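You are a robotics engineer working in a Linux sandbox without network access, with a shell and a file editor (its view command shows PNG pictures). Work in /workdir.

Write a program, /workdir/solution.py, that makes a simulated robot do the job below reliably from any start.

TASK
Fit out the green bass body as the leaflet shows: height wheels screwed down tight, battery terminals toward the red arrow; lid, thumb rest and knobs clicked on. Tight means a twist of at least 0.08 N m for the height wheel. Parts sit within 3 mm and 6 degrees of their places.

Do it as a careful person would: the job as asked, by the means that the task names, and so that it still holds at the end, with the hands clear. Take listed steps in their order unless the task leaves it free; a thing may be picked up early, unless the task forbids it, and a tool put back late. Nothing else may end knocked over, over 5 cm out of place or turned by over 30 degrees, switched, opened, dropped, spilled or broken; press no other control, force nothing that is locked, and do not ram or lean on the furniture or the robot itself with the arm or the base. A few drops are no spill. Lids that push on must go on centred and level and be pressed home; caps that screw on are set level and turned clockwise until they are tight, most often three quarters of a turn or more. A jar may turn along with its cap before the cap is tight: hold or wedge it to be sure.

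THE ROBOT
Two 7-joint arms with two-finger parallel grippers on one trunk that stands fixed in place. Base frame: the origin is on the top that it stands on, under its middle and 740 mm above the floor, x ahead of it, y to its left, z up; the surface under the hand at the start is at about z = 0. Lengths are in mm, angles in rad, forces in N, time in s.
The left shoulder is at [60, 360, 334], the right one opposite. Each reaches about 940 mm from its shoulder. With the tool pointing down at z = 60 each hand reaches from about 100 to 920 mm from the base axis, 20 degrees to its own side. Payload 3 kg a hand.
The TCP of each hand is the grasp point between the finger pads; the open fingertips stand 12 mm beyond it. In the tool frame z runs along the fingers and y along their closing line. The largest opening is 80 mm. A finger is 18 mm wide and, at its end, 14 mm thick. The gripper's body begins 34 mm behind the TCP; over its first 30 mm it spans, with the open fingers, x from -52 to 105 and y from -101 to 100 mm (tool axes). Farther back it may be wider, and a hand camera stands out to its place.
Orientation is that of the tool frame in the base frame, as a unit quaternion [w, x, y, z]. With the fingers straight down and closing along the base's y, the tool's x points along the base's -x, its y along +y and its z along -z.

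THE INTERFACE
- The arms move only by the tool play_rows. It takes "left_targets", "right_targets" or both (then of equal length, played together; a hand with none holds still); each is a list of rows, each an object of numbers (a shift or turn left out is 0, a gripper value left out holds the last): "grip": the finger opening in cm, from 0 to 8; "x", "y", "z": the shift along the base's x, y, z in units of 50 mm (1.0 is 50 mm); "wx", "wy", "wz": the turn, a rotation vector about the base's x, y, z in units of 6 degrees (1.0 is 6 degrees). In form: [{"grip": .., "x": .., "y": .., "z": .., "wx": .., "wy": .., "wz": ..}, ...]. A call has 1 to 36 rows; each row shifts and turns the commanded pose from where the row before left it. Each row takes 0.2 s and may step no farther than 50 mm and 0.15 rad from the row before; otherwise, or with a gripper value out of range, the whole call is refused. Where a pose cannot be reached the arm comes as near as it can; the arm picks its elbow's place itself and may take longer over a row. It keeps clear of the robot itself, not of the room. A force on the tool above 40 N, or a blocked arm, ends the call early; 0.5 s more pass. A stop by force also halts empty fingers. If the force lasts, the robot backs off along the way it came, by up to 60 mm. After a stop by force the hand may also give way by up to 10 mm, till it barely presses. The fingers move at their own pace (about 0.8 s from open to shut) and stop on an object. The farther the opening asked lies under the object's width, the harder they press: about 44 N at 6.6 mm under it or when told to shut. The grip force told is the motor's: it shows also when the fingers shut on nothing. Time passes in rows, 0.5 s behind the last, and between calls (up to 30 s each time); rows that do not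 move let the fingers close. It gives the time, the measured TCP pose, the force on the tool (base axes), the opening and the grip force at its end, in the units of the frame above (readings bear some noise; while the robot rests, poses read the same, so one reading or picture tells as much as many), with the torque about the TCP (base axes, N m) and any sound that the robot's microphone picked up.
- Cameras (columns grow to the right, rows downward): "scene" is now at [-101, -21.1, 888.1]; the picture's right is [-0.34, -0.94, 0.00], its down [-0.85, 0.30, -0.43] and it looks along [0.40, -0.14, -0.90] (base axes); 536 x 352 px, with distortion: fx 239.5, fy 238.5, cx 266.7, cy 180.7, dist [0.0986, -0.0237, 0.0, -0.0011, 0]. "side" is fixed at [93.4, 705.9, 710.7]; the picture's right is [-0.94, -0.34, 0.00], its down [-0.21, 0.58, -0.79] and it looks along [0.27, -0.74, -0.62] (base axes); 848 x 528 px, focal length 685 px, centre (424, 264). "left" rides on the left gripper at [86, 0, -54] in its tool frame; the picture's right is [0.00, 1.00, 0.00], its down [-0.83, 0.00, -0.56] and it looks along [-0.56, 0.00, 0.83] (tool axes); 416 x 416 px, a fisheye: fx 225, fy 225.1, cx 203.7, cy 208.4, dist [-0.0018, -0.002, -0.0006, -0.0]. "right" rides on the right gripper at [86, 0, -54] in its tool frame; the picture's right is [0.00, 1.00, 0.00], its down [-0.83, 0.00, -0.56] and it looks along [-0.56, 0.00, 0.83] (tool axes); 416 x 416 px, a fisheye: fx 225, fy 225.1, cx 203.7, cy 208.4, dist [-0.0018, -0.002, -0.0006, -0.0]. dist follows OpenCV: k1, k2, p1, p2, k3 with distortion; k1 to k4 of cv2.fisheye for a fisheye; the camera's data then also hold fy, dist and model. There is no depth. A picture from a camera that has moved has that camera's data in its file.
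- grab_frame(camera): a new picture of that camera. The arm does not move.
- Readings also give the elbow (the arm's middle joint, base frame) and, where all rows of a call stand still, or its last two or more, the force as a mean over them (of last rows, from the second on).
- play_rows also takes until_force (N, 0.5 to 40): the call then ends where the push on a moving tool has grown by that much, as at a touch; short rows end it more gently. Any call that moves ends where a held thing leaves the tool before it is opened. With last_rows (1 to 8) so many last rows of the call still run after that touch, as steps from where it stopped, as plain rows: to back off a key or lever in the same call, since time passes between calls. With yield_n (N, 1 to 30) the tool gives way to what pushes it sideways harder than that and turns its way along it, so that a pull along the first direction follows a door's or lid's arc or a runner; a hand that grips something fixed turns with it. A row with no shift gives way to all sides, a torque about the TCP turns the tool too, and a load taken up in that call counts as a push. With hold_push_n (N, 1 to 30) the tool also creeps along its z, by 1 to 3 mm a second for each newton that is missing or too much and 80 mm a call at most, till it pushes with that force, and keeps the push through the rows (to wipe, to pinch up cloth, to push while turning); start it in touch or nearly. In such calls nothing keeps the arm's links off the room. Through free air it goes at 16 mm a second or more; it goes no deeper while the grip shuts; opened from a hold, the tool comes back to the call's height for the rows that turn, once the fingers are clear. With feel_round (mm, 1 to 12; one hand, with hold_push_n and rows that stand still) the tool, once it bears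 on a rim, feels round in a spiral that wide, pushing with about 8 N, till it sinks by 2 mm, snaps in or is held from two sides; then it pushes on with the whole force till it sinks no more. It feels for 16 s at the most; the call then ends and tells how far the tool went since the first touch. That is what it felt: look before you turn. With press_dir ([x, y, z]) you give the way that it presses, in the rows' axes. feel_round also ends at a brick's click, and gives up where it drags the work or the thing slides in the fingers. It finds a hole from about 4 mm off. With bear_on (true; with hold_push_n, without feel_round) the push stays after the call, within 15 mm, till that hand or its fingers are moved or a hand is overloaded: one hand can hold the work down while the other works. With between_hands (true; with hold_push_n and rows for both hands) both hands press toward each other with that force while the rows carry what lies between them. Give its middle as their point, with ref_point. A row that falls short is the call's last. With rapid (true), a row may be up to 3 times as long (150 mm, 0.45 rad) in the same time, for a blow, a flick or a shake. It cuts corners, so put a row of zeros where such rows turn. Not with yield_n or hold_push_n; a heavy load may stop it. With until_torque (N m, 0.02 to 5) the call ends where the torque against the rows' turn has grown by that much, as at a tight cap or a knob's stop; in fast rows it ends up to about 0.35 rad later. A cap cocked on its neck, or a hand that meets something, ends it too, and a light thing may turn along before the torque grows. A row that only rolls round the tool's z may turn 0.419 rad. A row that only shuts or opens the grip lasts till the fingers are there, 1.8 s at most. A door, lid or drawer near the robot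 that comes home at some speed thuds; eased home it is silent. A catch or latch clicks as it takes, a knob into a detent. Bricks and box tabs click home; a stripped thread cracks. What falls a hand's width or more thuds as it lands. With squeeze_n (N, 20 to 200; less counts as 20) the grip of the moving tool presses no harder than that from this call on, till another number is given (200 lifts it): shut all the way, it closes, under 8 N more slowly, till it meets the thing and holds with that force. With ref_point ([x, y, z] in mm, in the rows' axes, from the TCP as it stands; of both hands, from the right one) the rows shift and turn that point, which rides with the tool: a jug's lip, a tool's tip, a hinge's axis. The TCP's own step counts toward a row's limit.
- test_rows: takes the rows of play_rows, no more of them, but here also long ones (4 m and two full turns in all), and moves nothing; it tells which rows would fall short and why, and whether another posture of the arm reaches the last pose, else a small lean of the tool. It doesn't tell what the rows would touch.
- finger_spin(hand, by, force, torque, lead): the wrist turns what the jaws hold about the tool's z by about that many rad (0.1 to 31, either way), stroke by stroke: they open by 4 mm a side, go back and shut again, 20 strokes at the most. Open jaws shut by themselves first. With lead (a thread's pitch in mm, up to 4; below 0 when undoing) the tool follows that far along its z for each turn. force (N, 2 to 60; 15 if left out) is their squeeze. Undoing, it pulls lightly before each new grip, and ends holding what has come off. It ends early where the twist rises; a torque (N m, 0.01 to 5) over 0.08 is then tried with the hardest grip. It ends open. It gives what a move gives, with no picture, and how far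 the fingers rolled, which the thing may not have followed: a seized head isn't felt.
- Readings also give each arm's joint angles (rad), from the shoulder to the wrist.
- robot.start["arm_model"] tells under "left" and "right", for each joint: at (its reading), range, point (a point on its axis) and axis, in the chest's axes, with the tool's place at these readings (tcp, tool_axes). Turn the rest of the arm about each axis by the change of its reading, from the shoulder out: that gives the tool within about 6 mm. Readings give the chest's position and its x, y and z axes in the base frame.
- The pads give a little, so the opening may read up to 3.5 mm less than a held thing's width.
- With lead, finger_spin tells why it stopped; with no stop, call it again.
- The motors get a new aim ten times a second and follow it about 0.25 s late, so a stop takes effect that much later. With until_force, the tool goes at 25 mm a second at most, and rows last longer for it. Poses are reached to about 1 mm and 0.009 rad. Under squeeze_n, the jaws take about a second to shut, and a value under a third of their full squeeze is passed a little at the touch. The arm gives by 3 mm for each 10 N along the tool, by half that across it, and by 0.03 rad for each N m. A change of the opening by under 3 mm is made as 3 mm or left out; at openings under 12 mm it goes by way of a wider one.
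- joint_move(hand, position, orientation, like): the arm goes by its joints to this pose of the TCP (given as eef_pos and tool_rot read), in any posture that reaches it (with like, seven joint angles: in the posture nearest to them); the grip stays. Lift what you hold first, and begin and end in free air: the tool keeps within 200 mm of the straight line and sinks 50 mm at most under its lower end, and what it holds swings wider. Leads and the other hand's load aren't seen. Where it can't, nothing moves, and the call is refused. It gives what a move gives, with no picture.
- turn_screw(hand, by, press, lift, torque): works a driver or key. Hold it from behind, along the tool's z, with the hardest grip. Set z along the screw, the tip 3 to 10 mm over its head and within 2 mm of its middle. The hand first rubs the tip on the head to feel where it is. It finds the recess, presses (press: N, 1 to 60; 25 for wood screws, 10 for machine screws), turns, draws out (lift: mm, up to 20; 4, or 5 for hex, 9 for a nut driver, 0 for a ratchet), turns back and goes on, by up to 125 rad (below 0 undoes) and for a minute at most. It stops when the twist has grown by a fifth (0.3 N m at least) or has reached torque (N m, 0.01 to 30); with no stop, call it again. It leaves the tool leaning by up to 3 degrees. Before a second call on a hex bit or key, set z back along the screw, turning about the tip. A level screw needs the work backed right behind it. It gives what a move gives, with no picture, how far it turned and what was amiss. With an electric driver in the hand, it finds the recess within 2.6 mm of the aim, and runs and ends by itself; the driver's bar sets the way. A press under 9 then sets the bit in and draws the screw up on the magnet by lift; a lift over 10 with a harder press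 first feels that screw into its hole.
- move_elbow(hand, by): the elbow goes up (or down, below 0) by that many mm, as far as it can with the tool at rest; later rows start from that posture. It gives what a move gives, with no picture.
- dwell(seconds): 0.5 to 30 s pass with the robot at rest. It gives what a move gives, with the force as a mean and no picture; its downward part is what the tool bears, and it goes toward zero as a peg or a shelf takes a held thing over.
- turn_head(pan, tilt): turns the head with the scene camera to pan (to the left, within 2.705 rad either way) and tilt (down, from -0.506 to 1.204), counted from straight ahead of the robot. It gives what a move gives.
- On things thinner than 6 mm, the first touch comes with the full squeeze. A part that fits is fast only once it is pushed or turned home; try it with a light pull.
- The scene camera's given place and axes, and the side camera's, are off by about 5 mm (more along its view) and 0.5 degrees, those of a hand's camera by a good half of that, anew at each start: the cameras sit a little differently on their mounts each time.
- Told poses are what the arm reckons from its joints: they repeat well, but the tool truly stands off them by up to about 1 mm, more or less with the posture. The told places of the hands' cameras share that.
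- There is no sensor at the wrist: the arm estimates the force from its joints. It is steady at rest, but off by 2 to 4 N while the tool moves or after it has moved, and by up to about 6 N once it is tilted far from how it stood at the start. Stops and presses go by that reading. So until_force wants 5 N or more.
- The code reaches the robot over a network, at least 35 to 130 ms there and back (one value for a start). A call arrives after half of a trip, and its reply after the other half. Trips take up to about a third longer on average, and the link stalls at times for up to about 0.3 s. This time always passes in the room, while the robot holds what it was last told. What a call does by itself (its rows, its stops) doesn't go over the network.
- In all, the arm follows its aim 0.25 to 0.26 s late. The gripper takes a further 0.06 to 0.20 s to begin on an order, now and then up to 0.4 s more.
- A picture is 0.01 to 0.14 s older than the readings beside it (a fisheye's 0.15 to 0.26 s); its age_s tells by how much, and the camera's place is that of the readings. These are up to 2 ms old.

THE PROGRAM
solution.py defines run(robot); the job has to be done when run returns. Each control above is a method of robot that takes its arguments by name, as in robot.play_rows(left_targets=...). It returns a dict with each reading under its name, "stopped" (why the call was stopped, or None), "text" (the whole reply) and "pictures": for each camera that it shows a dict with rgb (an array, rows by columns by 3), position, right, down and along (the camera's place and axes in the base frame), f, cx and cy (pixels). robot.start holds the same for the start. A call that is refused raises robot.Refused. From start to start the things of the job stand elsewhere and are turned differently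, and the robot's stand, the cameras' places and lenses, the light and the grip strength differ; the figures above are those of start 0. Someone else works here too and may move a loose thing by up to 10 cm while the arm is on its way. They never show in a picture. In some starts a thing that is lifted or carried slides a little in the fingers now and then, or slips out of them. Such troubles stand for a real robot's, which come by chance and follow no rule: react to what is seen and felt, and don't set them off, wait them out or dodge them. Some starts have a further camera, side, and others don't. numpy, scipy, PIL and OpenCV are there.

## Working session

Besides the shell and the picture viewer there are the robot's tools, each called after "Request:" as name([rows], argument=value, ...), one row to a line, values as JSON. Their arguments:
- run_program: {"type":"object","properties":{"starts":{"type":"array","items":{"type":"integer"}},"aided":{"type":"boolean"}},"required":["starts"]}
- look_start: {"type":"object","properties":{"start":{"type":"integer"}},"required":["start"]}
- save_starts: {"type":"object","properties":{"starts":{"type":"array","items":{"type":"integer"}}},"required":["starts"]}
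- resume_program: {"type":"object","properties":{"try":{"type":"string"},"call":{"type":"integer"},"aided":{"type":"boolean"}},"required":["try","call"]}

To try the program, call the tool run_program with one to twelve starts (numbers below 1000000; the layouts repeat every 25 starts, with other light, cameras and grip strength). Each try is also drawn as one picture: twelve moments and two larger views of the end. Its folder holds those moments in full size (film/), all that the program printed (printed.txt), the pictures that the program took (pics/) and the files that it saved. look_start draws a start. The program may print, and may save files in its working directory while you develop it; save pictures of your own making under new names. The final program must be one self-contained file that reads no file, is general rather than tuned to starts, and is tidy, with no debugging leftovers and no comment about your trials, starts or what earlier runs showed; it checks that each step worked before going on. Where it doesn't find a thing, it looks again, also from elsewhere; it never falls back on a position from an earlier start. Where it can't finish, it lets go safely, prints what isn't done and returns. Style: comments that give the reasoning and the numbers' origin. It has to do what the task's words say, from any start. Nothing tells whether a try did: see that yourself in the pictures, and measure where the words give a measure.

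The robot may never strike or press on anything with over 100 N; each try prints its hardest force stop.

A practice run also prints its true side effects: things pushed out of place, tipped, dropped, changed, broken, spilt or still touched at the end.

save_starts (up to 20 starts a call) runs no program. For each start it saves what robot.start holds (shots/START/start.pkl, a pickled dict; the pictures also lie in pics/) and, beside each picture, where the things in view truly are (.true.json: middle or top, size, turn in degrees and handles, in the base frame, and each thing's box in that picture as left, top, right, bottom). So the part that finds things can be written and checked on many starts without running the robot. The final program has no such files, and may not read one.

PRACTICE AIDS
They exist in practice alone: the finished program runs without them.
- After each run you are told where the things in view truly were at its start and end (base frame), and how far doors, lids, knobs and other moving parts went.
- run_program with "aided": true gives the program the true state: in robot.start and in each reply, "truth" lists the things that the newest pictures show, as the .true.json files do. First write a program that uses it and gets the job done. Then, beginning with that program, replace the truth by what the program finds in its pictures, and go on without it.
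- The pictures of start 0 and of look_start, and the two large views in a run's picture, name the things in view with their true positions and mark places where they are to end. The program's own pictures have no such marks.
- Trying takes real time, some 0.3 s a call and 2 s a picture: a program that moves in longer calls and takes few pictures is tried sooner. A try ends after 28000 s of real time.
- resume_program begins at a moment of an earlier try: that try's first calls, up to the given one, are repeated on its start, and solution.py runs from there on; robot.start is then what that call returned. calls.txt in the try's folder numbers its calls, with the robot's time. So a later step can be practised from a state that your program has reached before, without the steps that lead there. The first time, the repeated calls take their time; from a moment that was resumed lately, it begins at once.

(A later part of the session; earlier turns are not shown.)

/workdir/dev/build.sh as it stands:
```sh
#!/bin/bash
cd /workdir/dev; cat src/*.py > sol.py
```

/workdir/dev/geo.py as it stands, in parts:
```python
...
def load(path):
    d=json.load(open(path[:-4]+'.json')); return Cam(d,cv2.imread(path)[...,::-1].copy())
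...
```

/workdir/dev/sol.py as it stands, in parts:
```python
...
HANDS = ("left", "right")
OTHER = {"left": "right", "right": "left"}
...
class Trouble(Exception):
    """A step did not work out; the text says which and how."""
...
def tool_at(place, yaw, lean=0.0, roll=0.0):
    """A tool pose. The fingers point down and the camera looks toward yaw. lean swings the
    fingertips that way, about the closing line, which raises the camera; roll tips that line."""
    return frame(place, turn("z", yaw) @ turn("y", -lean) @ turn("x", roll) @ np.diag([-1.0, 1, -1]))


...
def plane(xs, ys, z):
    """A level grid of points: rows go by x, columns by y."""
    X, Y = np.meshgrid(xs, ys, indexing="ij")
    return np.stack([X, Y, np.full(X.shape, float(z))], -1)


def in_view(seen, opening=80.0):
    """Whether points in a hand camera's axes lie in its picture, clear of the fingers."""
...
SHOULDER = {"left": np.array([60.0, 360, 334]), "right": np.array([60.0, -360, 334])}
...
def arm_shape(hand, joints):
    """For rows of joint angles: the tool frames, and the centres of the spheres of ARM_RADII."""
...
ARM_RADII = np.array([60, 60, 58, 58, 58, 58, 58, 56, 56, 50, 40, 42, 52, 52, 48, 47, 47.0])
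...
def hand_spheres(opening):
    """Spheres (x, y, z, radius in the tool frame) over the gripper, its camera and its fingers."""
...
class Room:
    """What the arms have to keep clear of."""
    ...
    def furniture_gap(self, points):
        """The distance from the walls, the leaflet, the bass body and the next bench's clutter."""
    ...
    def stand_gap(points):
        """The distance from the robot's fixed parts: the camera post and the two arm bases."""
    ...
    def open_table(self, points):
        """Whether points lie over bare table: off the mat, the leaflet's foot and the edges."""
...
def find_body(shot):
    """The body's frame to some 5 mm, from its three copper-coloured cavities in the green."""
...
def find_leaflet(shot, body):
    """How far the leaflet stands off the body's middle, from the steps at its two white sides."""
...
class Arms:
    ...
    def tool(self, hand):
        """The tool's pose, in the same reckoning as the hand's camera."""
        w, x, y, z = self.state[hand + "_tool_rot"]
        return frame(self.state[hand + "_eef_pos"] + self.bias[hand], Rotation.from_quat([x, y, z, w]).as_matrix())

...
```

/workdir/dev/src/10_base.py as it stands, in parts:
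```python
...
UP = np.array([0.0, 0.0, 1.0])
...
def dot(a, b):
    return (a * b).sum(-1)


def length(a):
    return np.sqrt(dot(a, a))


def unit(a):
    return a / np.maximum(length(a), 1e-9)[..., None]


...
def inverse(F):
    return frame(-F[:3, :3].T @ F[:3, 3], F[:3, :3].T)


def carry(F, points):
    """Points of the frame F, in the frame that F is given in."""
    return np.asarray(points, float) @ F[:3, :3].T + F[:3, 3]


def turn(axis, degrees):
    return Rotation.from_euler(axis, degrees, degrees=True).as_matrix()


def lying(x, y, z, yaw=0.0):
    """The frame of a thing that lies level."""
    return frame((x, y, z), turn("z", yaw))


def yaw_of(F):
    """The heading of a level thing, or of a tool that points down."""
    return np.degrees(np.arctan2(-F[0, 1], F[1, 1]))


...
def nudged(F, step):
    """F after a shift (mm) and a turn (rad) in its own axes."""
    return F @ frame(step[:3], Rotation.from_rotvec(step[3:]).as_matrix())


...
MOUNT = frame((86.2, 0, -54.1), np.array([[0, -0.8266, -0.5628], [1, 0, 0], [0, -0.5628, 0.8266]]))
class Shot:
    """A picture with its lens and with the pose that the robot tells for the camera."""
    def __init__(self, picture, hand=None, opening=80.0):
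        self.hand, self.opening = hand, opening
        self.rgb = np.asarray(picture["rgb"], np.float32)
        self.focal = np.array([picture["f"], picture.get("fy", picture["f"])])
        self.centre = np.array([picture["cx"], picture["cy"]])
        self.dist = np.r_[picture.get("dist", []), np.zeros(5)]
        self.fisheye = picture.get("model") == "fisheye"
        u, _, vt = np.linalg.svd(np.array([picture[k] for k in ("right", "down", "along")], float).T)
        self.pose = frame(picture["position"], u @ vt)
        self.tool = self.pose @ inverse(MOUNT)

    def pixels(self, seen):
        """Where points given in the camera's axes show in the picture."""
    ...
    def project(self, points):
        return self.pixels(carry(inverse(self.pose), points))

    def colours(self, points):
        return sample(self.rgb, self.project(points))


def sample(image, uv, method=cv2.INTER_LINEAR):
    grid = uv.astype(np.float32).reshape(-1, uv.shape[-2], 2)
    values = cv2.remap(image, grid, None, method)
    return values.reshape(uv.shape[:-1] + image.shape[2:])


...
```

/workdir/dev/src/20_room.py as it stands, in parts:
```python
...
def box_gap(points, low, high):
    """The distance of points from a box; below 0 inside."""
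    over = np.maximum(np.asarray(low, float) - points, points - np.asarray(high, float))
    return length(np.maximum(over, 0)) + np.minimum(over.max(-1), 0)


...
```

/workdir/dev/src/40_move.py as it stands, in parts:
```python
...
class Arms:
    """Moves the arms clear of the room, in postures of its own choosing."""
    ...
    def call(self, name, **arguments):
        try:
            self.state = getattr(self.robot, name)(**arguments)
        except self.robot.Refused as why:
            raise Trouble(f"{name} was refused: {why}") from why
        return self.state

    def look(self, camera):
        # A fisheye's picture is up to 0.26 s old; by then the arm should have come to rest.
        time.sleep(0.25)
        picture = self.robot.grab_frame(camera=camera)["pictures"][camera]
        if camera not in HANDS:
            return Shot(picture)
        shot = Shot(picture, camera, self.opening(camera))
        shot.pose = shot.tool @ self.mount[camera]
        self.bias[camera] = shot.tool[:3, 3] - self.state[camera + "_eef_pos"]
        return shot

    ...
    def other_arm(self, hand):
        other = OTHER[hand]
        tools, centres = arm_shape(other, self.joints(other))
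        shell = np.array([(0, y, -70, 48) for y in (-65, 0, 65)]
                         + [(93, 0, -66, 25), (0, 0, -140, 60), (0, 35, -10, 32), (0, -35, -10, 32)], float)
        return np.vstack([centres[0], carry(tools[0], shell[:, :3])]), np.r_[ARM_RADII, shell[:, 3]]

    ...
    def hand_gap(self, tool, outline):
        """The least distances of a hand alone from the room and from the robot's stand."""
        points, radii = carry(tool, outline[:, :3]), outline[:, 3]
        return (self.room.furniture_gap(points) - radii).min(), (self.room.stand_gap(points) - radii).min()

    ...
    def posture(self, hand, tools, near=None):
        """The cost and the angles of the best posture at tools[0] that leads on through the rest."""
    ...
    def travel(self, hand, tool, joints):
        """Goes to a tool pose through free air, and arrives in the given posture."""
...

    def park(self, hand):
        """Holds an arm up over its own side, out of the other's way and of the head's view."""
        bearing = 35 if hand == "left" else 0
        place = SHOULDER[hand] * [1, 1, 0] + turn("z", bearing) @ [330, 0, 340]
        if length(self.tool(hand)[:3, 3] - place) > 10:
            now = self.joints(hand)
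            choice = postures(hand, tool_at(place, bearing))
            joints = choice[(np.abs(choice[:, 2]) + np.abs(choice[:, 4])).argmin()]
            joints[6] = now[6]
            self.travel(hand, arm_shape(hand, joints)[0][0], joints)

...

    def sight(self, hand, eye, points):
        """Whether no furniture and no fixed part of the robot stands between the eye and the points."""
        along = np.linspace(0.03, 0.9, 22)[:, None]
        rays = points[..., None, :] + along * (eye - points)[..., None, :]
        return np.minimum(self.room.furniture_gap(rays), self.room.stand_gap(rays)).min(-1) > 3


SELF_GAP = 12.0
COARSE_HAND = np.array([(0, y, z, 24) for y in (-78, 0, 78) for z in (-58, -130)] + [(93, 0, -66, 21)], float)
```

View /tmp/a.png

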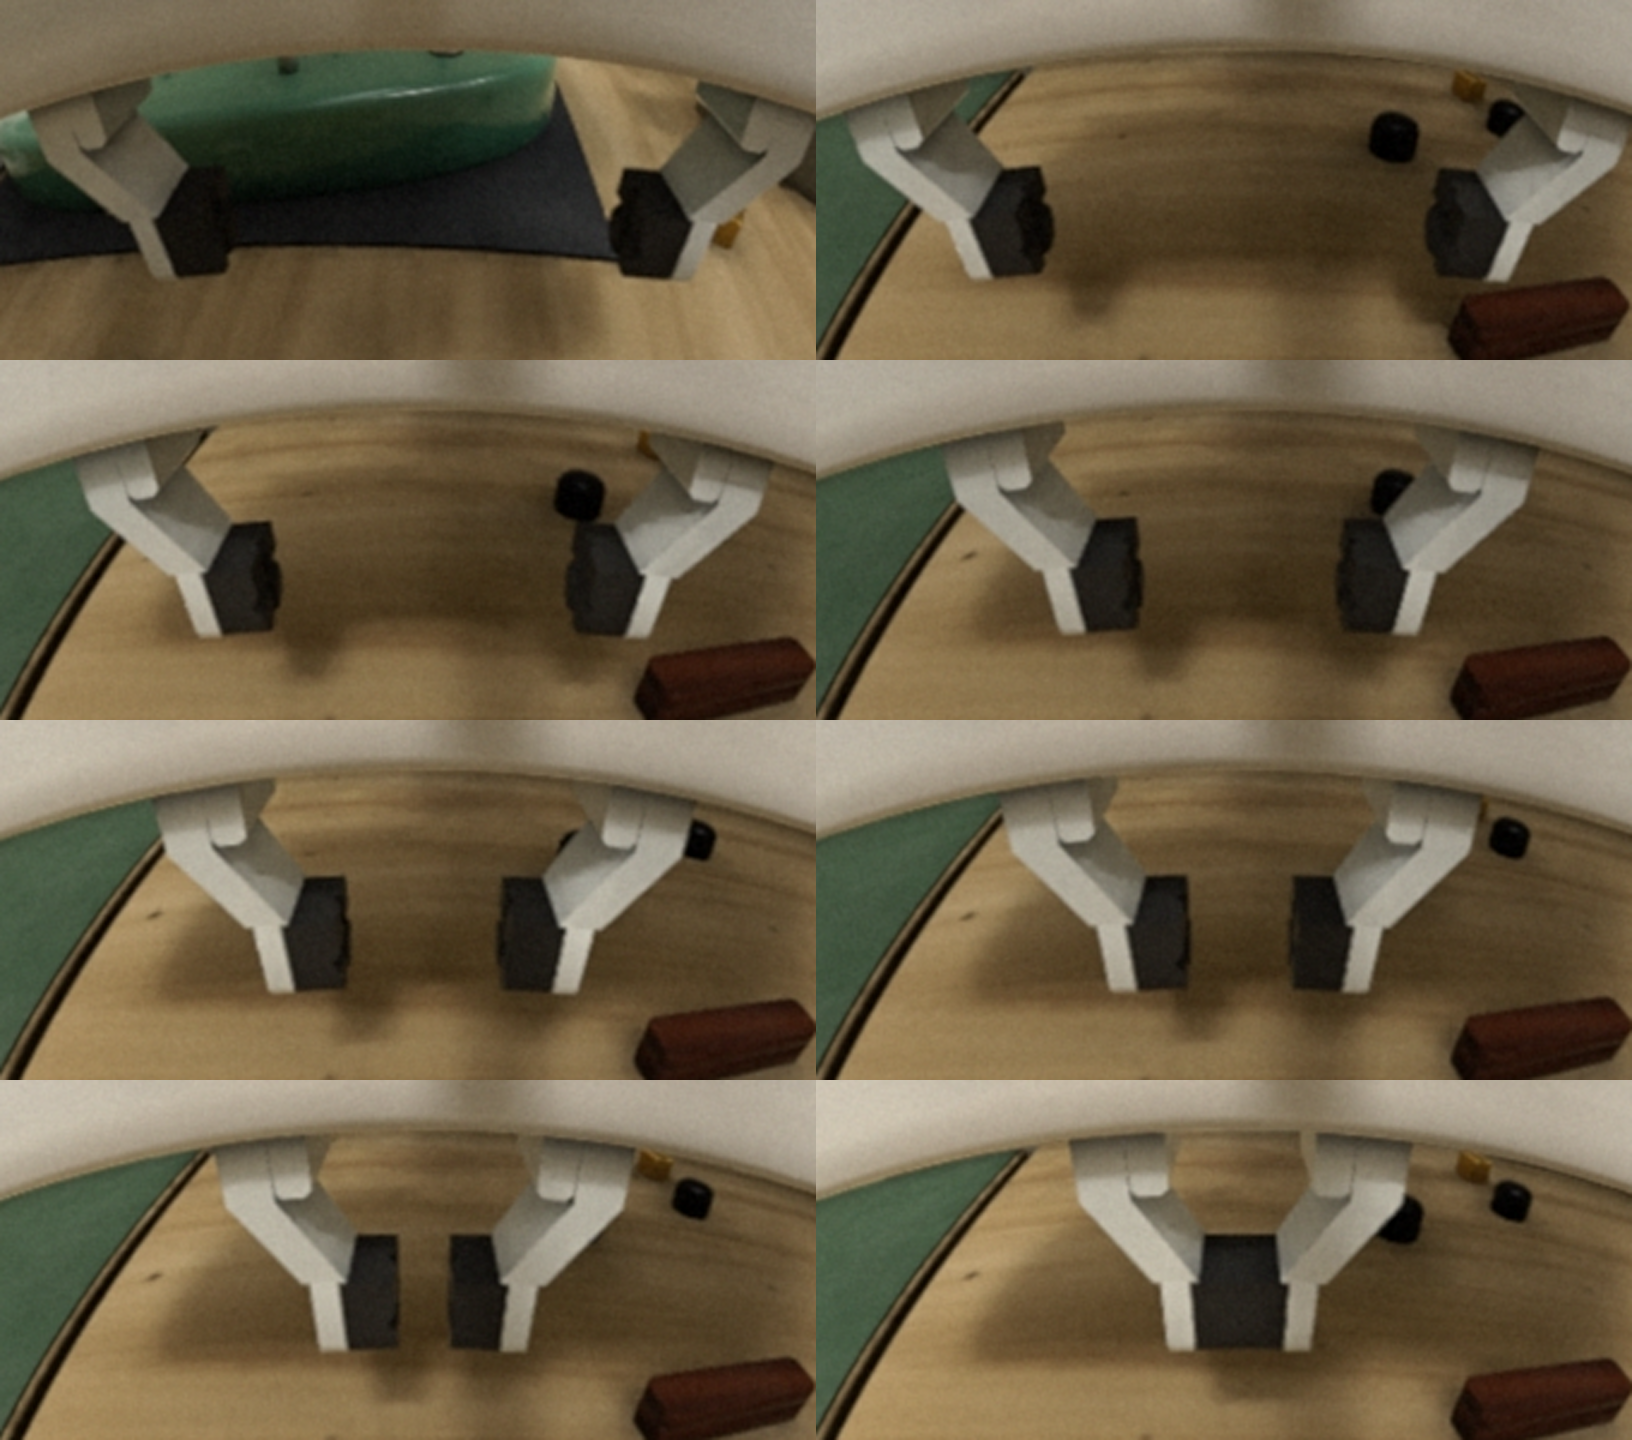

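```bash
cd /workdir/dev; cat > src/00_head.py <<'E'
import time

import cv2
import numpy as np
from scipy.sparse.csgraph import dijkstra
from scipy.spatial.transform import Rotation
E
python3 - <<'E'
s=open('src/10_base.py').read()
s=s[s.index('HANDS = '):]
s='\n'+s
s=s.replace('''        self.hand, self.opening = hand, opening
        self.rgb = np.asarray(picture["rgb"], np.float32)
''','''        self.hand, self.opening, self.screens = hand, opening, []
        self.rgb = np.asarray(picture["rgb"], np.float32)
''')
s=s.replace('''    def colours(self, points):
        return sample(self.rgb, self.project(points))
''','''    def colours(self, points):
        return sample(self.rgb, self.project(points))

    @property
    def eye(self):
        return self.pose[:3, 3]
''')
open('src/10_base.py','w').write(s)
E
cat > src/15_parts.py <<'E'


# ---------------------------------------------------------------- the parts and their seats

def rim(x, y, z, a, b, r, step=2.0):
    """Samples round a level a by b rectangle with corner radius r: point, tangent, outward normal."""
    half, samples = np.array([a / 2 - r, b / 2 - r, 0]), []
    for quarter, corner in enumerate(((1, 1, 0), (-1, 1, 0), (-1, -1, 0), (1, -1, 0))):
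        count = int(round(2.4 * r / step))
        for part in (np.arange(count) + 0.5) / max(count, 1):
            normal = turn("z", 90 * (quarter + part))[:, 0]
            samples.append((half * corner + r * normal, np.cross(UP, normal), normal))
        normal, side = turn("z", 90 * (quarter + 1))[:, 0], 2 * half[quarter % 2]
        count = int(round(side / step))
        for part in (np.arange(count) + 0.5) / max(count, 1) - 0.5:
            tangent = np.cross(UP, normal)
            samples.append((normal * [a / 2, b / 2, 0] + part * side * tangent, tangent, normal))
    samples = np.array(samples)
    samples[:, 0] += (x, y, z)
    return samples


def solid(a, b, r, levels, x=0.0, y=0.0):
    """The corners of a convex solid: a rounded rectangle, drawn in by `inset` at each height."""
    steps = np.radians(np.linspace(0, 90, 7 if r > 2.5 else 3))
    corners = []
    for z, inset in levels:
        radius = max(r - inset, 0.05)
        for sx, sy in ((1, 1), (-1, 1), (-1, -1), (1, -1)):
            corners += [(x + sx * (a / 2 - inset - radius + radius * np.cos(t)),
                         y + sy * (b / 2 - inset - radius + radius * np.sin(t)), z) for t in steps]
    return np.array(corners)


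class Kind:
    """A sort of part. Its frame lies under its middle, with y along the line that the jaws close on."""

    def __init__(self, name, size, radius, levels, marks=()):
        self.name, self.size, self.radius = name, np.array(size, float), radius
        self.height = self.size[2]
        self.round = 2 * radius >= size[0]
        self.corners = solid(size[0], size[1], radius, levels)
        self.marks = np.concatenate([np.zeros((0, 3, 3))] + [rim(*mark) for mark in marks])


POCKETS = (-28.5, -9.5, 9.5, 28.5)
PAD = Kind("pad", (82, 32, 11), 1.5, ((0, 0), (10.5, 0), (11, 0.5)))
PICKUP = Kind("pickup", (89, 38, 20), 4, ((0, 0), (19, 0), (19.5, 0.5)),
              [(x, y, 20, 7, 7, 3.5) for x in POCKETS for y in (-8, 8)])
WHEEL = Kind("height wheel", (22, 22, 8), 11, ((0, 0), (7.5, 0), (8, 0.5)), [(0, 0, 8, 6.5, 6.5, 3.25)])
BRIDGE = Kind("bridge", (112, 26, 11), 6, ((0, 0), (10.5, 0), (11, 0.5)),
              [(x, 0, 11, 7, 7, 3.5) for x in (-46, 46)] + [(x, 0, 11, 14, 17, 0.5) for x in POCKETS])
SADDLE = Kind("saddle", (13, 16, 15), 0.5, ((0, 0), (14.5, 0), (15, 0.5)), [(0, 0, 15, 2.5, 15, 0.1)])
THUMB_REST = Kind("thumb rest", (64, 15, 15), 3, ((0, 0), (12, 0), (14, 1), (15, 3)))
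TAILPIECE = Kind("tailpiece", (98, 19, 14), 9, ((0, 0), (13, 0), (14, 1)), [(x, 0, 14, 9, 9, 4.5) for x in (-39, 39)])
BATTERY = Kind("battery", (49, 26, 17), 2, ((0, 0), (16, 0), (17, 1)))
LID = Kind("lid", (66, 38, 14), 1, ((0, 0), (3, 0)))
BLACK_KNOB = Kind("black knob", (21, 21, 18), 10.5, ((0, 0), (14, 0), (16.5, 2), (18, 6)))
CHROME_KNOB = Kind("chrome knob", (21, 21, 18), 10.5, ((0, 0), (14, 0), (16.5, 2), (18, 6)))


class Thing:
    """One part and where it is; while it is held, `in_hand` is its frame in the tool's."""

    def __init__(self, kind, pose):
        self.kind, self.pose, self.in_hand = kind, pose, None

    @property
    def place(self):
        return self.pose[:3, 3]

    def gap(self, points):
        a, b, height = self.kind.size
        p, r = carry(inverse(self.pose), points), self.kind.radius
        beside = box_gap(p * [1, 1, 0], (r - a / 2, r - b / 2, -99), (a / 2 - r, b / 2 - r, 99)) - r
        above = np.abs(p[..., 2] - height / 2) - height / 2
        return np.hypot(np.maximum(beside, 0), np.maximum(above, 0)) + np.minimum(np.maximum(beside, above), 0)

    def spheres(self):
        a, b, _ = self.kind.size
        floor = [(x, y, 3) for x in np.linspace(3 - a / 2, a / 2 - 3, int(a / 12) + 2) for y in (3 - b / 2, b / 2 - 3)]
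        return np.c_[carry(self.in_hand, floor), np.full(len(floor), 3.0)]


# The bass body's top, measured with the hand cameras. Cavities: x, y and size; pins: x, y,
# diameter and height.
BODY_TOP = 45.0
CAVITIES = ((0, 51, 90.0, 39.1), (0, -51, 90.0, 39.1), (104.1, 104, 28.2, 56.5))
NECK_POCKET = (0, -146.1, 60.6, 70.3)
POSTS = ((46, 121.1, 6, 22), (-46, 121.1, 6, 22))
STUDS = ((39, 177.3, 7.5, 15), (-39, 177.3, 7.5, 15))
THUMB_PINS = ((78, 19, 4.3, 8), (78, -21, 4.3, 8))
SHAFTS = ((-98.2, 157.1, 5.8, 12.7), (-120.1, 113.9, 5.8, 12.7), (-116.2, 67.1, 5.8, 12.7), (-95.1, 24, 5.8, 12.7))
E
sed -i '/^BODY_TOP = 45.0$/d' src/20_room.py
cat > src/30_fit.py <<'E'


# ---------------------------------------------------------------- fitting models to edges

def contour(eye, corners):
    """The corners of a convex solid that make up its outline from the eye, in their order."""
    rays = corners - eye
    ahead = unit(rays.mean(0))
    across = unit(np.cross(ahead, (0.31, 0.95, 0.02)))
    flat = rays @ np.array([across, np.cross(ahead, across)]).T / np.maximum(rays @ ahead, 1)[:, None]
    return corners[cv2.convexHull((1000 * flat).astype(np.float32), returnPoints=False)[:, 0]]


def silhouette(eye, corners, step=2.0):
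    """Samples along that outline: point, tangent, outward normal."""
    chain = contour(eye, corners)
    links = np.roll(chain, -1, 0) - chain
    # Links are counted by the length that they show, so those that point at the eye get no samples.
    ends = np.cumsum(length(np.cross(links, unit(chain - eye))))
    at = np.arange(step / 2, ends[-1], step)
    k = np.searchsorted(ends, at)
    points = chain[k] + links[k] * (1 - (ends[k] - at) / np.diff(ends, prepend=0)[k])[:, None]
    normals = unit(np.cross(links[k], points - eye))
    normals *= np.sign(dot(normals, points - corners.mean(0)))[:, None]
    return np.stack([points, unit(links[k]), normals], 1)


def fingers(shot):
    """Both fingers as convex solids: the pad's end, and the carrier that flares out above it."""
    half = shot.opening / 2
    sections = (((0, 13.5, 12), (0, 15, -8)), ((9, 15, -5), (14, 26, -22), (12, 26, -40)))
    return [carry(shot.tool, [(x, side * (half + y), z) for *ys, z in section for y in ys for x in (-9.5, 9.5)])
            for section in sections for side in (1, -1)]


def clear_pixels(shot, solids=(), margin=2):
    """Where a hand camera's picture shows the room: inside the lens, and off the hand and the solids."""
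    rows, columns = np.indices(shot.rgb.shape[:2])
    a, b = (columns - shot.centre[0]) / shot.focal[0], (rows - shot.centre[1]) / shot.focal[1]
    # The lens ends 1.05 rad off its axis. The gripper's body hides what lies below an arc that is
    # 0.62 rad from the axis in the middle; the mount's play moves that by up to 0.04 rad.
    clear = ((np.hypot(a, b) < 1.03) & (b < 0.57 - 0.24 * a * a)).astype(np.uint8)
    for corners in fingers(shot) + shot.screens + list(solids):
        outline = shot.project(silhouette(shot.eye, corners, 3)[:, 0])
        cv2.fillPoly(clear, [np.round(outline * 8).astype(np.int32)], 0, shift=3)
    return cv2.erode(clear, np.ones((2 * margin + 1,) * 2, np.uint8), borderValue=0)


def in_picture(shot, pose, edges):
    """Pixels of edge samples, the edges' normals there, and how a step of the pose moves them."""
    view = inverse(shot.pose) @ pose
    points, tangents, normals = np.moveaxis(edges, 1, 0)
    uv = shot.pixels(carry(view, points))
    rate = np.stack([shot.pixels(carry(view, points + 0.01 * axis)) - uv for axis in np.eye(3)], 1) / 0.01
    along = unit(np.einsum("ni,nij->nj", tangents, rate))
    across = along[:, ::-1] * [1, -1]
    slope = np.einsum("nij,nj->ni", rate, across)
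    sign = np.where(dot(slope, normals) < 0, -1, 1)[:, None]
    return uv, across * sign, np.c_[slope, np.cross(points, slope)] * sign


def find_edges(image, uv, across, reach):
    """The offset and strength of the best edge near each pixel. In a one-channel image only steps
    upward count, in a coloured one all."""
    at = np.arange(-reach - 1.5, reach + 1.51, 0.5)
    line = uv[:, None] + at[:, None] * across[:, None]
    aside = across[:, None, ::-1] * [0.8, -0.8]
    profile = sum(sample(image, line + k * aside, cv2.INTER_CUBIC) for k in (-1, 0, 1)) / 3
    step = (profile[:, 3:] + profile[:, 2:-1] - profile[:, 1:-2] - profile[:, :-3]) / 2
    step, at = (length(step) if step.ndim == 3 else step), (at[3:] + at[:-3]) / 2
    peaks = step[:, 1:-1] * ((step[:, 1:-1] >= step[:, 2:]) & (step[:, 1:-1] > step[:, :-2]))
    k, i = (peaks * np.exp(-(at[1:-1] / reach) ** 2)).argmax(1) + 1, np.arange(len(uv))
    before, top, after = step[i, k - 1], step[i, k], step[i, k + 1]
    offset = at[k] + np.clip(0.25 * (before - after) / np.minimum(before - 2 * top + after, -1e-6), -0.5, 0.5)
    return offset, np.maximum(peaks[i, k - 1], 0)


def measure(shot, image, clear, pose, edges, reach):
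    """For the edge samples that show: their points, Jacobian, offsets (px) and trust (0 to 1)."""
    uv, across, jacobian = in_picture(shot, pose, edges)
    shown = sample(clear, uv, cv2.INTER_NEAREST) > 0
    if not shown.any():
        return np.zeros((0, 3)), np.zeros((0, 6)), np.zeros(0), np.zeros(0)
    offset, strength = find_edges(image, uv[shown], across[shown], reach)
    # The pictures' grain makes steps of 2 to 3 grey levels.
    full = 5 if image.ndim == 2 else 12
    trust = np.minimum(strength / full, 1) ** 2 * np.maximum(1 - (offset / max(0.8 * reach, 1.3)) ** 2, 0) ** 2
    return edges[shown, 0], jacobian[shown], offset, trust


EDGE_NOISE = 0.35  # px, the scatter of the edges round a fitted model


def body_edges(eye):
    """The rims of the cavities and the outlines of the pins, all with green on their outer side."""
    edges = [BODY_RIMS]
    for corners in BODY_PINS:
        outline = silhouette(eye, corners, 1.5)
        # The shafts stand on nuts, so only the upper part of any pin is used.
        edges.append(outline[outline[:, 0, 2] > BODY_TOP + 4])
    return np.concatenate(edges)


BODY_RIMS = np.concatenate([rim(x, y, BODY_TOP, a, b, 4, 2.5) for x, y, a, b in CAVITIES + (NECK_POCKET,)])
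BODY_RIMS = BODY_RIMS[BODY_RIMS[:, 0, 1] > -160]
BODY_PINS = [solid(d, d, d / 2, ((BODY_TOP, 0), (BODY_TOP + h, 0)), x, y)
             for x, y, d, h in POSTS + STUDS + THUMB_PINS + SHAFTS]


def greenness(shot):
    return shot.rgb[..., 1] - shot.rgb[..., 0]


def calibrate(shots, body):
    """Finds the body, and how the camera really sits on its hand, from views of it from all sides."""
    mount, drift = MOUNT, np.zeros(12)
    # What is known beforehand: the body lies level and 45 mm high, the mount is right to 3 mm and 0.4 degrees.
    doubt = np.array([20, 20, 0.3, 1e-3, 1e-3, 0.05, 4, 4, 4, 0.01, 0.01, 0.01])
    masks = [clear_pixels(shot, margin=8) for shot in shots]
    for reach in (16, 14, 12, 8, 6, 4, 3, 2, 2):
        normal, pull, trusts = np.diag(doubt ** -2.0), -drift / doubt ** 2, []
        for shot, clear in zip(shots, masks):
            shot.pose = shot.tool @ mount
            camera = inverse(body) @ shot.pose
            _, jacobian, offset, trust = measure(shot, greenness(shot), clear, body, body_edges(camera[:3, 3]), reach)
            axes, shift, twist = camera[:3, :3], jacobian[:, :3], jacobian[:, 3:]
            jacobian = np.c_[jacobian, -shift @ axes, (np.cross(camera[:3, 3], shift) - twist) @ axes]
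            # The edges of one view share the arm's error, so ten of them count as one.
            weighted = jacobian.T * trust / (10 * EDGE_NOISE ** 2)
            normal, pull = normal + weighted @ jacobian, pull + weighted @ offset
            trusts.append(trust)
        step = np.linalg.solve(normal, pull)
        body, mount, drift = nudged(body, step[:6]), nudged(mount, step[6:]), drift + step
    return body, mount, min(trust.mean() for trust in trusts)


def refine(shots, pose, edges_of, doubt, reaches, image_of, solids=(), weight_of=None):
    """Fits a pose to the edges in some pictures. Gives it with the share of the edges that was found."""
    doubt, drift = np.array(doubt, float), np.zeros(6)
    views = [(shot, image_of(shot), clear_pixels(shot, solids)) for shot in shots]
    for reach in reaches:
        normal, pull, found, count = np.diag(doubt ** -2.0), -drift / doubt ** 2, 0.0, 8.0
        for shot, image, clear in views:
            points, jacobian, offset, trust = measure(shot, image, clear, pose,
                                                      edges_of(carry(inverse(pose), shot.eye)), reach)
            weight = np.ones(len(points)) if weight_of is None else weight_of(points)
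            weighted = jacobian.T * trust * weight / (3 * EDGE_NOISE ** 2)
            normal, pull = normal + weighted @ jacobian, pull + weighted @ offset
            found, count = found + trust @ weight, count + weight.sum()
        step = np.linalg.solve(normal, pull)
        pose, drift = nudged(pose, step), drift + step
    return pose, found / count
E
./build.sh; cat > /tmp/t.py <<'E'
import sys,pickle,time; sys.path.insert(0,'/workdir/dev')
from sol import *
np.set_printoptions(precision=2,suppress=True,linewidth=170)
for f,b in [('005_start1',[332,-128]),('005_start2',[380,78])]:
    L=pickle.load(open(f'/workdir/runs/{f}/log.pkl','rb'))
    shots=[Shot(p,h,st[h+'_gripper_width']) for h,tag,st,p in L if tag=='body']
    for s in shots: print(s.tool[:3,3],round(yaw_of(s.tool)),np.degrees(np.arccos(-s.tool[2,2])).round())
    t=time.time()
    body,mount,q=calibrate(shots,lying(*b,0,0))
    d=inverse(MOUNT)@mount
    print(time.time()-t,body[:3,3],yaw_of(body),d[:3,3],np.degrees(Rotation.from_matrix(d[:3,:3]).as_rotvec()),q)
L=pickle.load(open(f'/workdir/runs/005_start2/log.pkl','rb'))
out=[]
for h,tag,st,p in L:
    if tag!='body':
        s=Shot(p,h,st[h+'_gripper_width']); s.pose=s.tool@mount
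        c=clear_pixels(s,margin=0); im=s.rgb.astype(np.uint8).copy()
        im=cv2.resize(im,None,fx=2,fy=2); c=cv2.resize(c,None,fx=2,fy=2,interpolation=cv2.INTER_NEAREST)
        im[cv2.morphologyEx(c,cv2.MORPH_GRADIENT,np.ones((2,2),np.uint8))>0]=(255,0,255)
        out.append(im[440:800][::-1,::-1,::-1])
print(len(out))
cv2.imwrite('/tmp/a.png',np.vstack([np.hstack(out[i:i+2]) for i in range(0,len(out)//2*2,2)][:4]))
E
python3 /tmp/t.py
```

```text
[ 370.24 -107.25  174.87] 0 nan
[ 346.22 -147.86  174.23] -60 nan
[ 314.82 -153.81  174.93] -100 0.0
[346.83 -65.8  174.94] 60 0.0
[314.69 -59.61 174.86] 100 nan
[ 414.32 -127.35  187.88] 0 15.0
[271.37   8.53  96.  ] 0 nan
[276.64 -82.44  96.36] 0 0.0
[342.23  23.19  96.94] 0 nan
[421.98  23.4   96.33] 0 nan
[451.74 -37.18  97.27] 0 0.0
[ 441.82 -127.2    95.79] 0 nan
[ 381.85 -126.9    96.43] 0 nan
[ 380.87 -206.94   96.21] 0 0.0
[ 402.73 -147.02  115.23] -90 0.0
[332.9  -36.85 116.46] -90 0.0
[227.74 -87.66 116.33] -90 0.0
[ 332.84 -187.36  115.94] -90 0.0
[332.88  84.48 115.47] 90 nan
[392.12  32.97 116.15] 90 nan
[232.86  22.56 116.13] 90 0.0
0.7997190952301025 [ 326.12 -122.86   -0.23] 0.05448122257029692 [ 0.56  1.15 -1.68] [ 0.05  0.03 -0.05] 0.7466425470935131
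[418.61  97.57 176.13] 0 0.0
[394.39  57.3  175.64] -60 nan
[363.02  50.42 176.02] -100 0.0
[393.99 140.51 176.06] 60 0.0
[362.46 144.65 175.81] 100 nan
[461.88  79.14 188.76] 0 15.0
[319.83 212.64  97.99] 0 nan
[324.2  123.42  97.64] 0 nan
[389.48 228.26  97.45] 0 0.0
[468.91 228.57  97.54] 0 0.0
[499.73 167.4   97.58] 0 0.0
[488.86  78.38  97.67] 0 0.0
[429.54  79.27  97.54] 0 0.0
[429.12  -2.36  97.63] 0 nan
[451.16  58.13 116.83] -90 0.0
[379.42 167.54 116.77] -90 0.0
[276.07 118.54 117.08] -90 0.0
[380.27  17.81 117.79] -90 nan
[380.12 289.49 117.73] 90 0.0
[439.56 237.54 116.86] 90 nan
[281.95 227.24 116.97] 90 nan
0.7214441299438477 [375.9   76.44  -0.12] 0.18498099722314054 [-2.57  0.39  3.95] [0.36 0.13 0.02] 0.602260207787975
5/tmp/t.py:7: RuntimeWarning: invalid value encountered in arccos
  for s in shots: print(s.tool[:3,3],round(yaw_of(s.tool)),np.degrees(np.arccos(-s.tool[2,2])).round())
```

View /tmp/a.png

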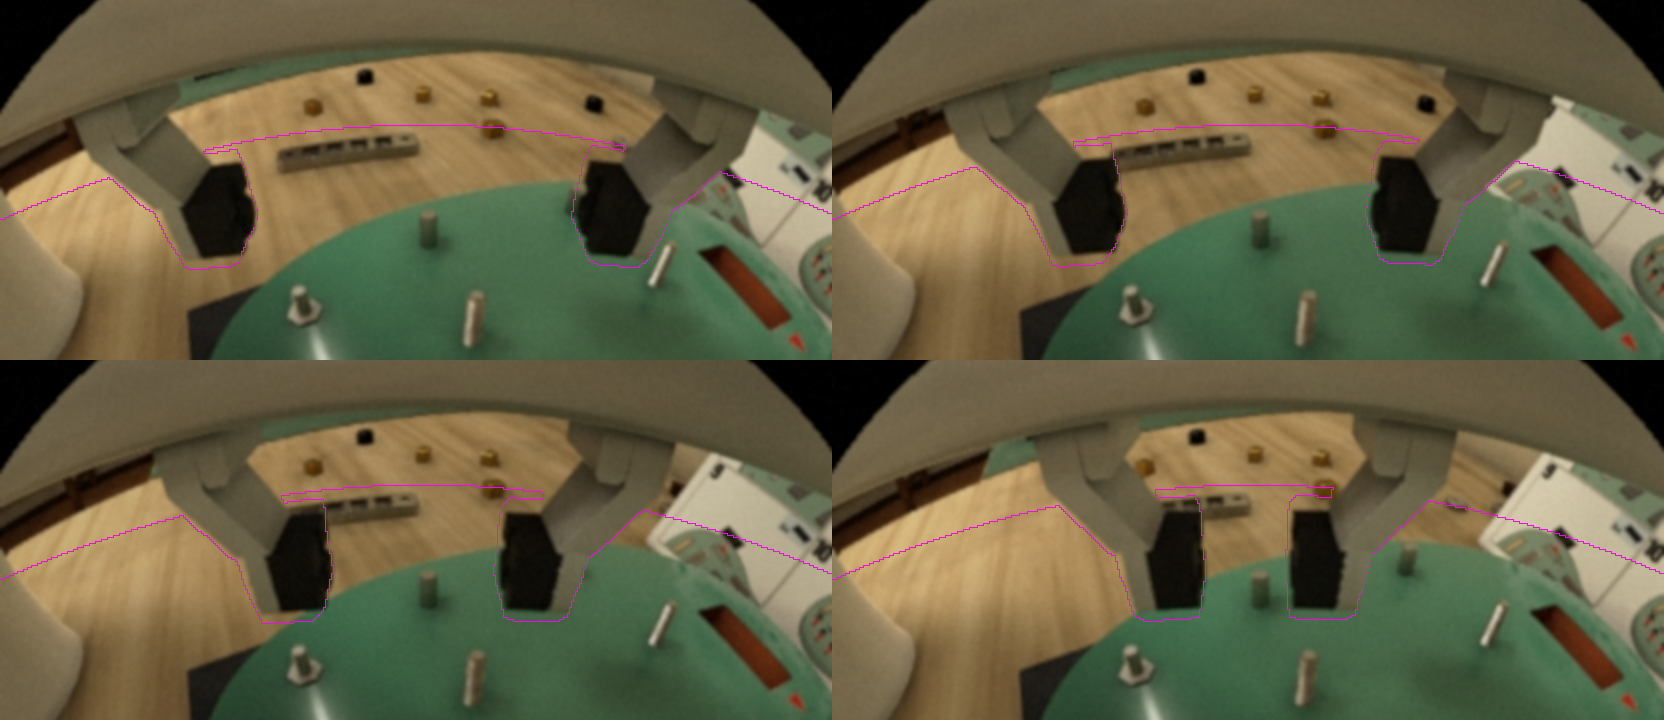

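```bash
cd /workdir/dev; python3 - <<'E'
s=open('src/30_fit.py').read()
s=s.replace("# 0.62 rad from the axis in the middle;","# 0.74 rad from the axis in the middle;").replace("(b < 0.57 - 0.24 * a * a)","(b < 0.69 - 0.26 * a * a)")
open('src/30_fit.py','w').write(s)
s=open('src/40_move.py').read()
a=s.index('    def sight(self'); b=s.index('SELF_GAP = 12.0')
s=s[:a]+'''    def sight(self, eye, points, spheres):
        """Whether neither furniture nor the robot's stand nor these spheres hide points from the eye."""
        rays = eye - points
        stations = points[..., None, :] + np.linspace(0.02, 0.8, 16)[:, None] * rays[..., None, :]
        free = np.minimum(self.room.furniture_gap(stations), self.room.stand_gap(stations)).min(-1) > 1
        for centre, radius in zip(*spheres):
            along = np.clip(dot(centre - points, rays) / dot(rays, rays), 0, 1)
            free &= length(points + along[..., None] * rays - centre) > radius + 8
        return free

    def links(self, hand, joints):
        """Spheres over all of the robot that may come into this hand's picture."""
        centres, radii = self.other_arm(hand)
        return np.vstack([centres, arm_shape(hand, joints)[1][0, :-3]]), np.r_[radii, ARM_RADII[:-3]]


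'''+s[b:]
s=s.replace('''        self.bias[camera] = shot.tool[:3, 3] - self.state[camera + "_eef_pos"]
''','''        shot.links = self.links(camera, self.joints(camera))
        if self.load[camera] is not None:
            shot.screens = [carry(shot.tool @ self.load[camera].in_hand, self.load[camera].kind.corners)]
        self.bias[camera] = shot.tool[:3, 3] - self.state[camera + "_eef_pos"]
''')
s=s.replace('''    def park(self, hand):''','''    def reach(self, hand, tools):
        """Travels to tools[0], in a posture that leads on through the others."""
        cost, joints = self.posture(hand, tools, self.joints(hand))
        if not np.isfinite(cost):
            raise Trouble(f"the {hand} arm has no posture for that place")
        self.travel(hand, tools[0], joints)

    def park(self, hand):''')
open('src/40_move.py','w').write(s)
E
cat > src/50_job.py <<'E'


# ---------------------------------------------------------------- the job

class Job:
    def __init__(self, robot):
        self.room = Room()
        self.arms = Arms(robot, self.room)
        self.body = {}

    def use(self, hand):
        self.arms.park(OTHER[hand])

    def find_bench(self):
        """Finds the body and the leaflet with the head's camera."""
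        arms, best = self.arms, (-1.0, None, None)
        for pan in (0.0, -0.35, 0.35):
            arms.call("turn_head", pan=pan, tilt=1.1)
            shot = arms.look("scene")
            best = max(best, find_body(shot) + (shot,), key=lambda found: found[0])
            if best[0] > 0.15:
                break
        if best[0] < 0.08:
            raise Trouble("the bass body is not to be seen")
        self.room.body = best[1]
        for hand in HANDS:
            arms.park(hand)
        shot = arms.look("scene")
        self.room.body = max(best[:2], find_body(shot), key=lambda found: found[0])[1]
        score, self.room.leaflet = find_leaflet(shot, self.room.body)
        self.room.leaflet_doubt = 10.0 if score > 0.4 else 60.0

    def calibrate(self, hand):
        """Looks at the body from four sides and from higher up; that tells the camera's mount."""
        arms, shots = self.arms, []
        self.use(hand)
        middle = carry(self.room.body, (-10, 60, 0))
        out = middle - SHOULDER[hand]
        bearing = np.degrees(np.arctan2(out[1], out[0]))
        way = 1 if hand == "right" else -1
        for swing, height in ((-90, 135), (0, 135), (90, 135), (170, 135), (40, 230)):
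            yaw = bearing + way * swing
            try:
                arms.reach(hand, [tool_at(middle + turn("z", yaw) @ [45, 0, height], yaw)])
            except Trouble:
                continue
            shots.append(arms.look(hand))
        if len(shots) < 3:
            raise Trouble(f"the {hand} hand can't get over the body")
        self.body[hand], arms.mount[hand], share = calibrate(shots, self.room.body)
        if share < 0.3:
            raise Trouble(f"the {hand} camera can't make out the body's edges")
        self.room.body = self.body[hand]
        return share

    def views(self, hand, cells, height, spacing):
        """Yields, one by one, the pose and posture that bring most of the unseen cells into view."""
        arms = self.arms
        aims = np.unique(np.round(cells / spacing) * spacing * [1, 1, 0], axis=0)
        tools = []
        for yaw in range(0, 360, 30):
            for lean in (-15, 10):
                camera = tool_at((0, 0, 0), yaw, lean) @ MOUNT
                # The middle of what the fingers leave free lies 0.3 rad above the camera's axis.
                ray = camera[:3, :3] @ [0, -np.sin(0.3), np.cos(0.3)]
                tools += [tool_at(aim + ray * height / ray[2] - camera[:3, 3], yaw, lean) for aim in aims]
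        shown = []
        for tool in tools:
            seen = carry(inverse(tool @ MOUNT), cells)
            shown.append(in_view(seen, 0) & (length(seen) < 1.35 * height))
        shown, unseen, checked = np.array(shown), np.ones(len(cells), bool), {}
        while True:
            gain = (shown & unseen).sum(1)
            while gain.max() > 0 and gain.argmax() not in checked:
                k = gain.argmax()
                cost, joints = np.inf, None
                if min(arms.hand_gap(tools[k], hand_spheres(80))) > 20:
                    cost, joints = arms.posture(hand, [tools[k]])
                shown[k] &= cost < 1.5
                if cost < 1.5:
                    shown[k, shown[k]] = arms.sight(carry(tools[k], MOUNT[:3, 3]), cells[shown[k]], arms.links(hand, joints))
                checked[k], gain[k] = joints, (shown[k] & unseen).sum()
            if gain.max() == 0:
                return
            k = gain.argmax()
            unseen &= ~shown[k]
            yield tools[k], checked[k], gain[k]

    def table_cells(self, hand):
        cells = carry(self.room.body, plane(np.arange(-310, 361, 25.0), np.arange(-550, 591, 25.0), 8)).reshape(-1, 3)
        side = cells[:, 1] > 0 if hand == "left" else cells[:, 1] <= 0
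        return cells[side & self.room.open_table(cells) & (self.room.stand_gap(cells) > 15)]
E
./build.sh
cat > harness.py <<'E'
import pickle,time,json,numpy as np
np.set_printoptions(precision=2,suppress=True,linewidth=190)
class Spy:
    """logs calls; keeps last truth"""
    def __init__(s,robot,verbose=False):
        s._r=robot; s.start=robot.start; s.Refused=robot.Refused; s.truth={}; s.verbose=verbose; s.n=0; s.log=open('spy.txt','w'); s.t=0
        s._note(robot.start)
    def _note(s,r):
        s.last_truth=r.get('truth')
    def __getattr__(s,name):
        f=getattr(s._r,name)
        def g(**k):
            short={a:(f'{len(b)} rows {json.dumps({x:round(y,3) for x,y in b[0].items() if abs(y)>1e-4})}' if a.endswith('_targets') else (np.round(b,2).tolist() if isinstance(b,(list,tuple,float)) else b)) for a,b in k.items()}
            s.n+=1
            try: r=f(**k)
            except s.Refused as e:
                print('REFUSED',name,short,e); print(s.n,'REFUSED',name,short,e,file=s.log,flush=True); raise
            s._note(r)
            h=k.get('hand') or k.get('camera') or ('left' if 'left_targets' in k else 'right')
            info=''
            if h in('left','right') and h+'_eef_pos' in r:
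                info=f"pos {r[h+'_eef_pos']} F {r[h+'_wrist_force']} w {r[h+'_gripper_width']} g {r[h+'_grasp_force']}"
                if 'like' in k: info+=f" dq {np.abs(np.array(k['like'])-r[h+'_joint angles']).max():.2f}"
            known=('time_s','left_','right_','chest','head pan','truth')
            extra=' | '.join(l for l in r.get('text','').split('\n') if l and not l.startswith(known) or 'mean' in l)
            s.t=r.get('time_s',s.t)
            line=f"{s.n} t={s.t} {name} {short} -> {info} {extra if name!='grab_frame' else ''}"
            print(line,file=s.log,flush=True)
            if s.verbose and name not in('grab_frame','joint_move') or r.get('stopped'): print(line[:420])
            return r
        return g
def pack(shot):
    d=dict(shot.__dict__); d['rgb']=shot.rgb.astype(np.uint8); return d
def unpack(d,Shot):
    s=Shot.__new__(Shot); s.__dict__.update(d); s.rgb=s.rgb.astype(np.float32); return s
E
cat > ../solution.py <<'E'
import sys; sys.path.insert(0,'/workdir/dev')
from sol import *
from harness import *
cv2.setNumThreads(1)
def run(robot):
    robot=Spy(robot); job=Job(robot); arms=job.arms; log=dict(survey=[],close=[])
    job.find_bench()
    for hand in HANDS:
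        q=job.calibrate(hand); d=inverse(MOUNT)@arms.mount[hand]
        print(hand,'t',robot.t,job.body[hand][:3,3],round(yaw_of(job.body[hand]),2),d[:3,3],np.degrees(Rotation.from_matrix(d[:3,:3]).as_rotvec()),round(q,2))
        cells=job.table_cells(hand); t=time.process_time()
        V=list(job.views(hand,cells,240,70)); print(len(cells),[int(v[2]) for v in V],round(time.process_time()-t,1))
        V=[v for v in V if v[2]>1]
        while V:
            k=int(np.argmin([np.abs(v[1]-arms.joints(hand)).max() for v in V])); tool,joints,_=V.pop(k)
            try: arms.travel(hand,tool,joints)
            except Trouble as e: print(e); continue
            log['survey'].append((pack(arms.look(hand)),robot.last_truth))
        print('t',robot.t)
    log['body']=job.body; log['room']=(job.room.body,job.room.leaflet); log['mount']=arms.mount
    pickle.dump(log,open('log.pkl','wb'))
E
```

```text
(no output)
```

Request:
run_program(starts=[0,1], aided=true)

```text
start 0: the program ran to its end; ended at 75 s after 46 calls; force stops 0; side effects: none; picture: runs/007_start0/film.png
truly, at the start (base frame, mm): pickup pad middle [111.0, -560.0, 6.0], turned -48.0 degrees; soapbar pickup middle [495.0, -656.0, 10.0], turned 120.0 degrees; pickup pad middle [393.0, -483.0, 6.0], turned -70.0 degrees; soapbar pickup middle [548.0, -553.0, 10.0], turned -176.0 degrees; bridge bar middle [311.0, 108.0, 6.0], turned -90.0 degrees; saddle middle [404.0, 283.0, 8.0], turned 54.0 degrees; saddle middle [178.0, 139.0, 8.0], turned -108.0 degrees; saddle middle [222.0, 207.0, 8.0], turned 177.0 degrees; saddle middle [440.0, 300.0, 8.0], turned -49.0 degrees; tailpiece middle [322.0, 199.0, 7.0], turned 58.0 degrees; nine-volt battery middle [396.0, -660.0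, 9.0], turned -96.0 degrees; height wheel middle [133.0, 272.0, 4.0], turned 54.0 degrees; height wheel middle [628.0, 190.0, 4.0], turned -132.0 degrees; battery lid middle [221.0, -481.0, 7.0], turned -97.0 degrees; wooden thumb rest middle [418.0, 116.0, 8.0], turned 130.0 degrees; black knurled knob middle [584.0, 98.0, 9.0], turned -138.0 degrees
truly, at the end (base frame, mm): pickup pad middle [111.0, -560.0, 6.0], turned -48.0 degrees; soapbar pickup middle [495.0, -656.0, 10.0], turned 120.0 degrees; pickup pad middle [393.0, -483.0, 6.0], turned -70.0 degrees; soapbar pickup middle [548.0, -553.0, 10.0], turned -176.0 degrees; bridge bar middle [311.0, 108.0, 6.0], turned -90.0 degrees; saddle middle [404.0, 283.0, 8.0], turned 54.0 degrees; saddle middle [178.0, 139.0, 8.0], turned -108.0 degrees; saddle middle [222.0, 207.0, 8.0], turned 177.0 degrees; saddle middle [440.0, 300.0, 8.0], turned -49.0 degrees; tailpiece middle [322.0, 199.0, 7.0], turned 58.0 degrees; nine-volt battery middle [396.0, -660.0, 9.0], turned -96.0 degrees; height wheel middle [133.0, 272.0, 4.0], turned 54.0 degrees; height wheel middle [628.0, 190.0, 4.0], turned -132.0 degrees; battery lid middle [221.0, -481.0, 7.0], turned -97.0 degrees; wooden thumb rest middle [418.0, 116.0, 8.0], turned 130.0 degrees; black knurled knob middle [584.0, 98.0, 9.0], turned -138.0 degrees
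left t 23.5 [ 325.37 -174.22   -0.01] 0.25 [ 2.32  1.68 -1.73] [-0.19 -0.13 -0.1 ] 0.9
362 [196, 101, 46, 14, 4] 0.5
t 40.9
right t 58.9 [ 323.75 -175.22   -0.03] -0.15 [-0.71  1.23 -2.94] [0.29 0.11 0.17] 0.87
411 [192, 104, 60, 40, 13, 1, 1] 0.2
t 74.5

start 1: the program ran to its end; ended at 87 s after 50 calls; force stops 0; side effects: none; picture: runs/007_start1/film.png
truly, at the start (base frame, mm): pickup pad middle [239.0, -439.0, 6.0], turned -4.0 degrees; soapbar pickup middle [598.0, -404.0, 10.0], turned -120.0 degrees; pickup pad middle [434.0, -517.0, 6.0], turned -62.0 degrees; soapbar pickup middle [557.0, -544.0, 10.0], turned 97.0 degrees; bridge bar middle [441.0, 179.0, 6.0], turned 79.0 degrees; saddle middle [644.0, 250.0, 8.0], turned -163.0 degrees; saddle middle [544.0, 142.0, 8.0], turned 128.0 degrees; saddle middle [113.0, 83.0, 8.0], turned -119.0 degrees; saddle middle [369.0, 303.0, 8.0], turned 109.0 degrees; tailpiece middle [226.0, 195.0, 7.0], turned -86.0 degrees; nine-volt battery middle [143.0, -466.0, 9.0], turned 141.0 degrees; height wheel middle [63.0, -55.0, 4.0], turned 109.0 degrees; height wheel middle [317.0, 180.0, 4.0], turned 73.0 degrees; battery lid middle [386.0, -410.0, 7.0], turned 86.0 degrees; wooden thumb rest middle [455.0, 289.0, 8.0], turned -75.0 degrees; black knurled knob middle [560.0, 315.0, 9.0], turned 101.0 degrees
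truly, at the end (base frame, mm): pickup pad middle [239.0, -439.0, 6.0], turned -4.0 degrees; soapbar pickup middle [598.0, -404.0, 10.0], turned -120.0 degrees; pickup pad middle [434.0, -517.0, 6.0], turned -62.0 degrees; soapbar pickup middle [557.0, -544.0, 10.0], turned 97.0 degrees; bridge bar middle [441.0, 179.0, 6.0], turned 79.0 degrees; saddle middle [644.0, 250.0, 8.0], turned -163.0 degrees; saddle middle [544.0, 142.0, 8.0], turned 128.0 degrees; saddle middle [113.0, 83.0, 8.0], turned -119.0 degrees; saddle middle [369.0, 303.0, 8.0], turned 109.0 degrees; tailpiece middle [226.0, 195.0, 7.0], turned -86.0 degrees; nine-volt battery middle [143.0, -466.0, 9.0], turned 141.0 degrees; height wheel middle [63.0, -55.0, 4.0], turned 109.0 degrees; height wheel middle [317.0, 180.0, 4.0], turned 73.0 degrees; battery lid middle [386.0, -410.0, 7.0], turned 86.0 degrees; wooden thumb rest middle [455.0, 289.0, 8.0], turned -75.0 degrees; black knurled knob middle [560.0, 315.0, 9.0], turned 101.0 degrees
left t 23.8 [ 324.83 -123.9    -0.02] -0.26 [ 0.54  2.16 -1.69] [ 0.04 -0.23  0.04] 0.87
370 [201, 75, 66, 19, 5, 2, 2] 0.8
t 47.0
right t 67.7 [ 326.14 -122.93   -0.04] 0.07 [ 0.37  1.25 -1.85] [ 0.03  0.08 -0.1 ] 0.85
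402 [193, 77, 66, 62, 3, 1] 0.2
t 86.6
```

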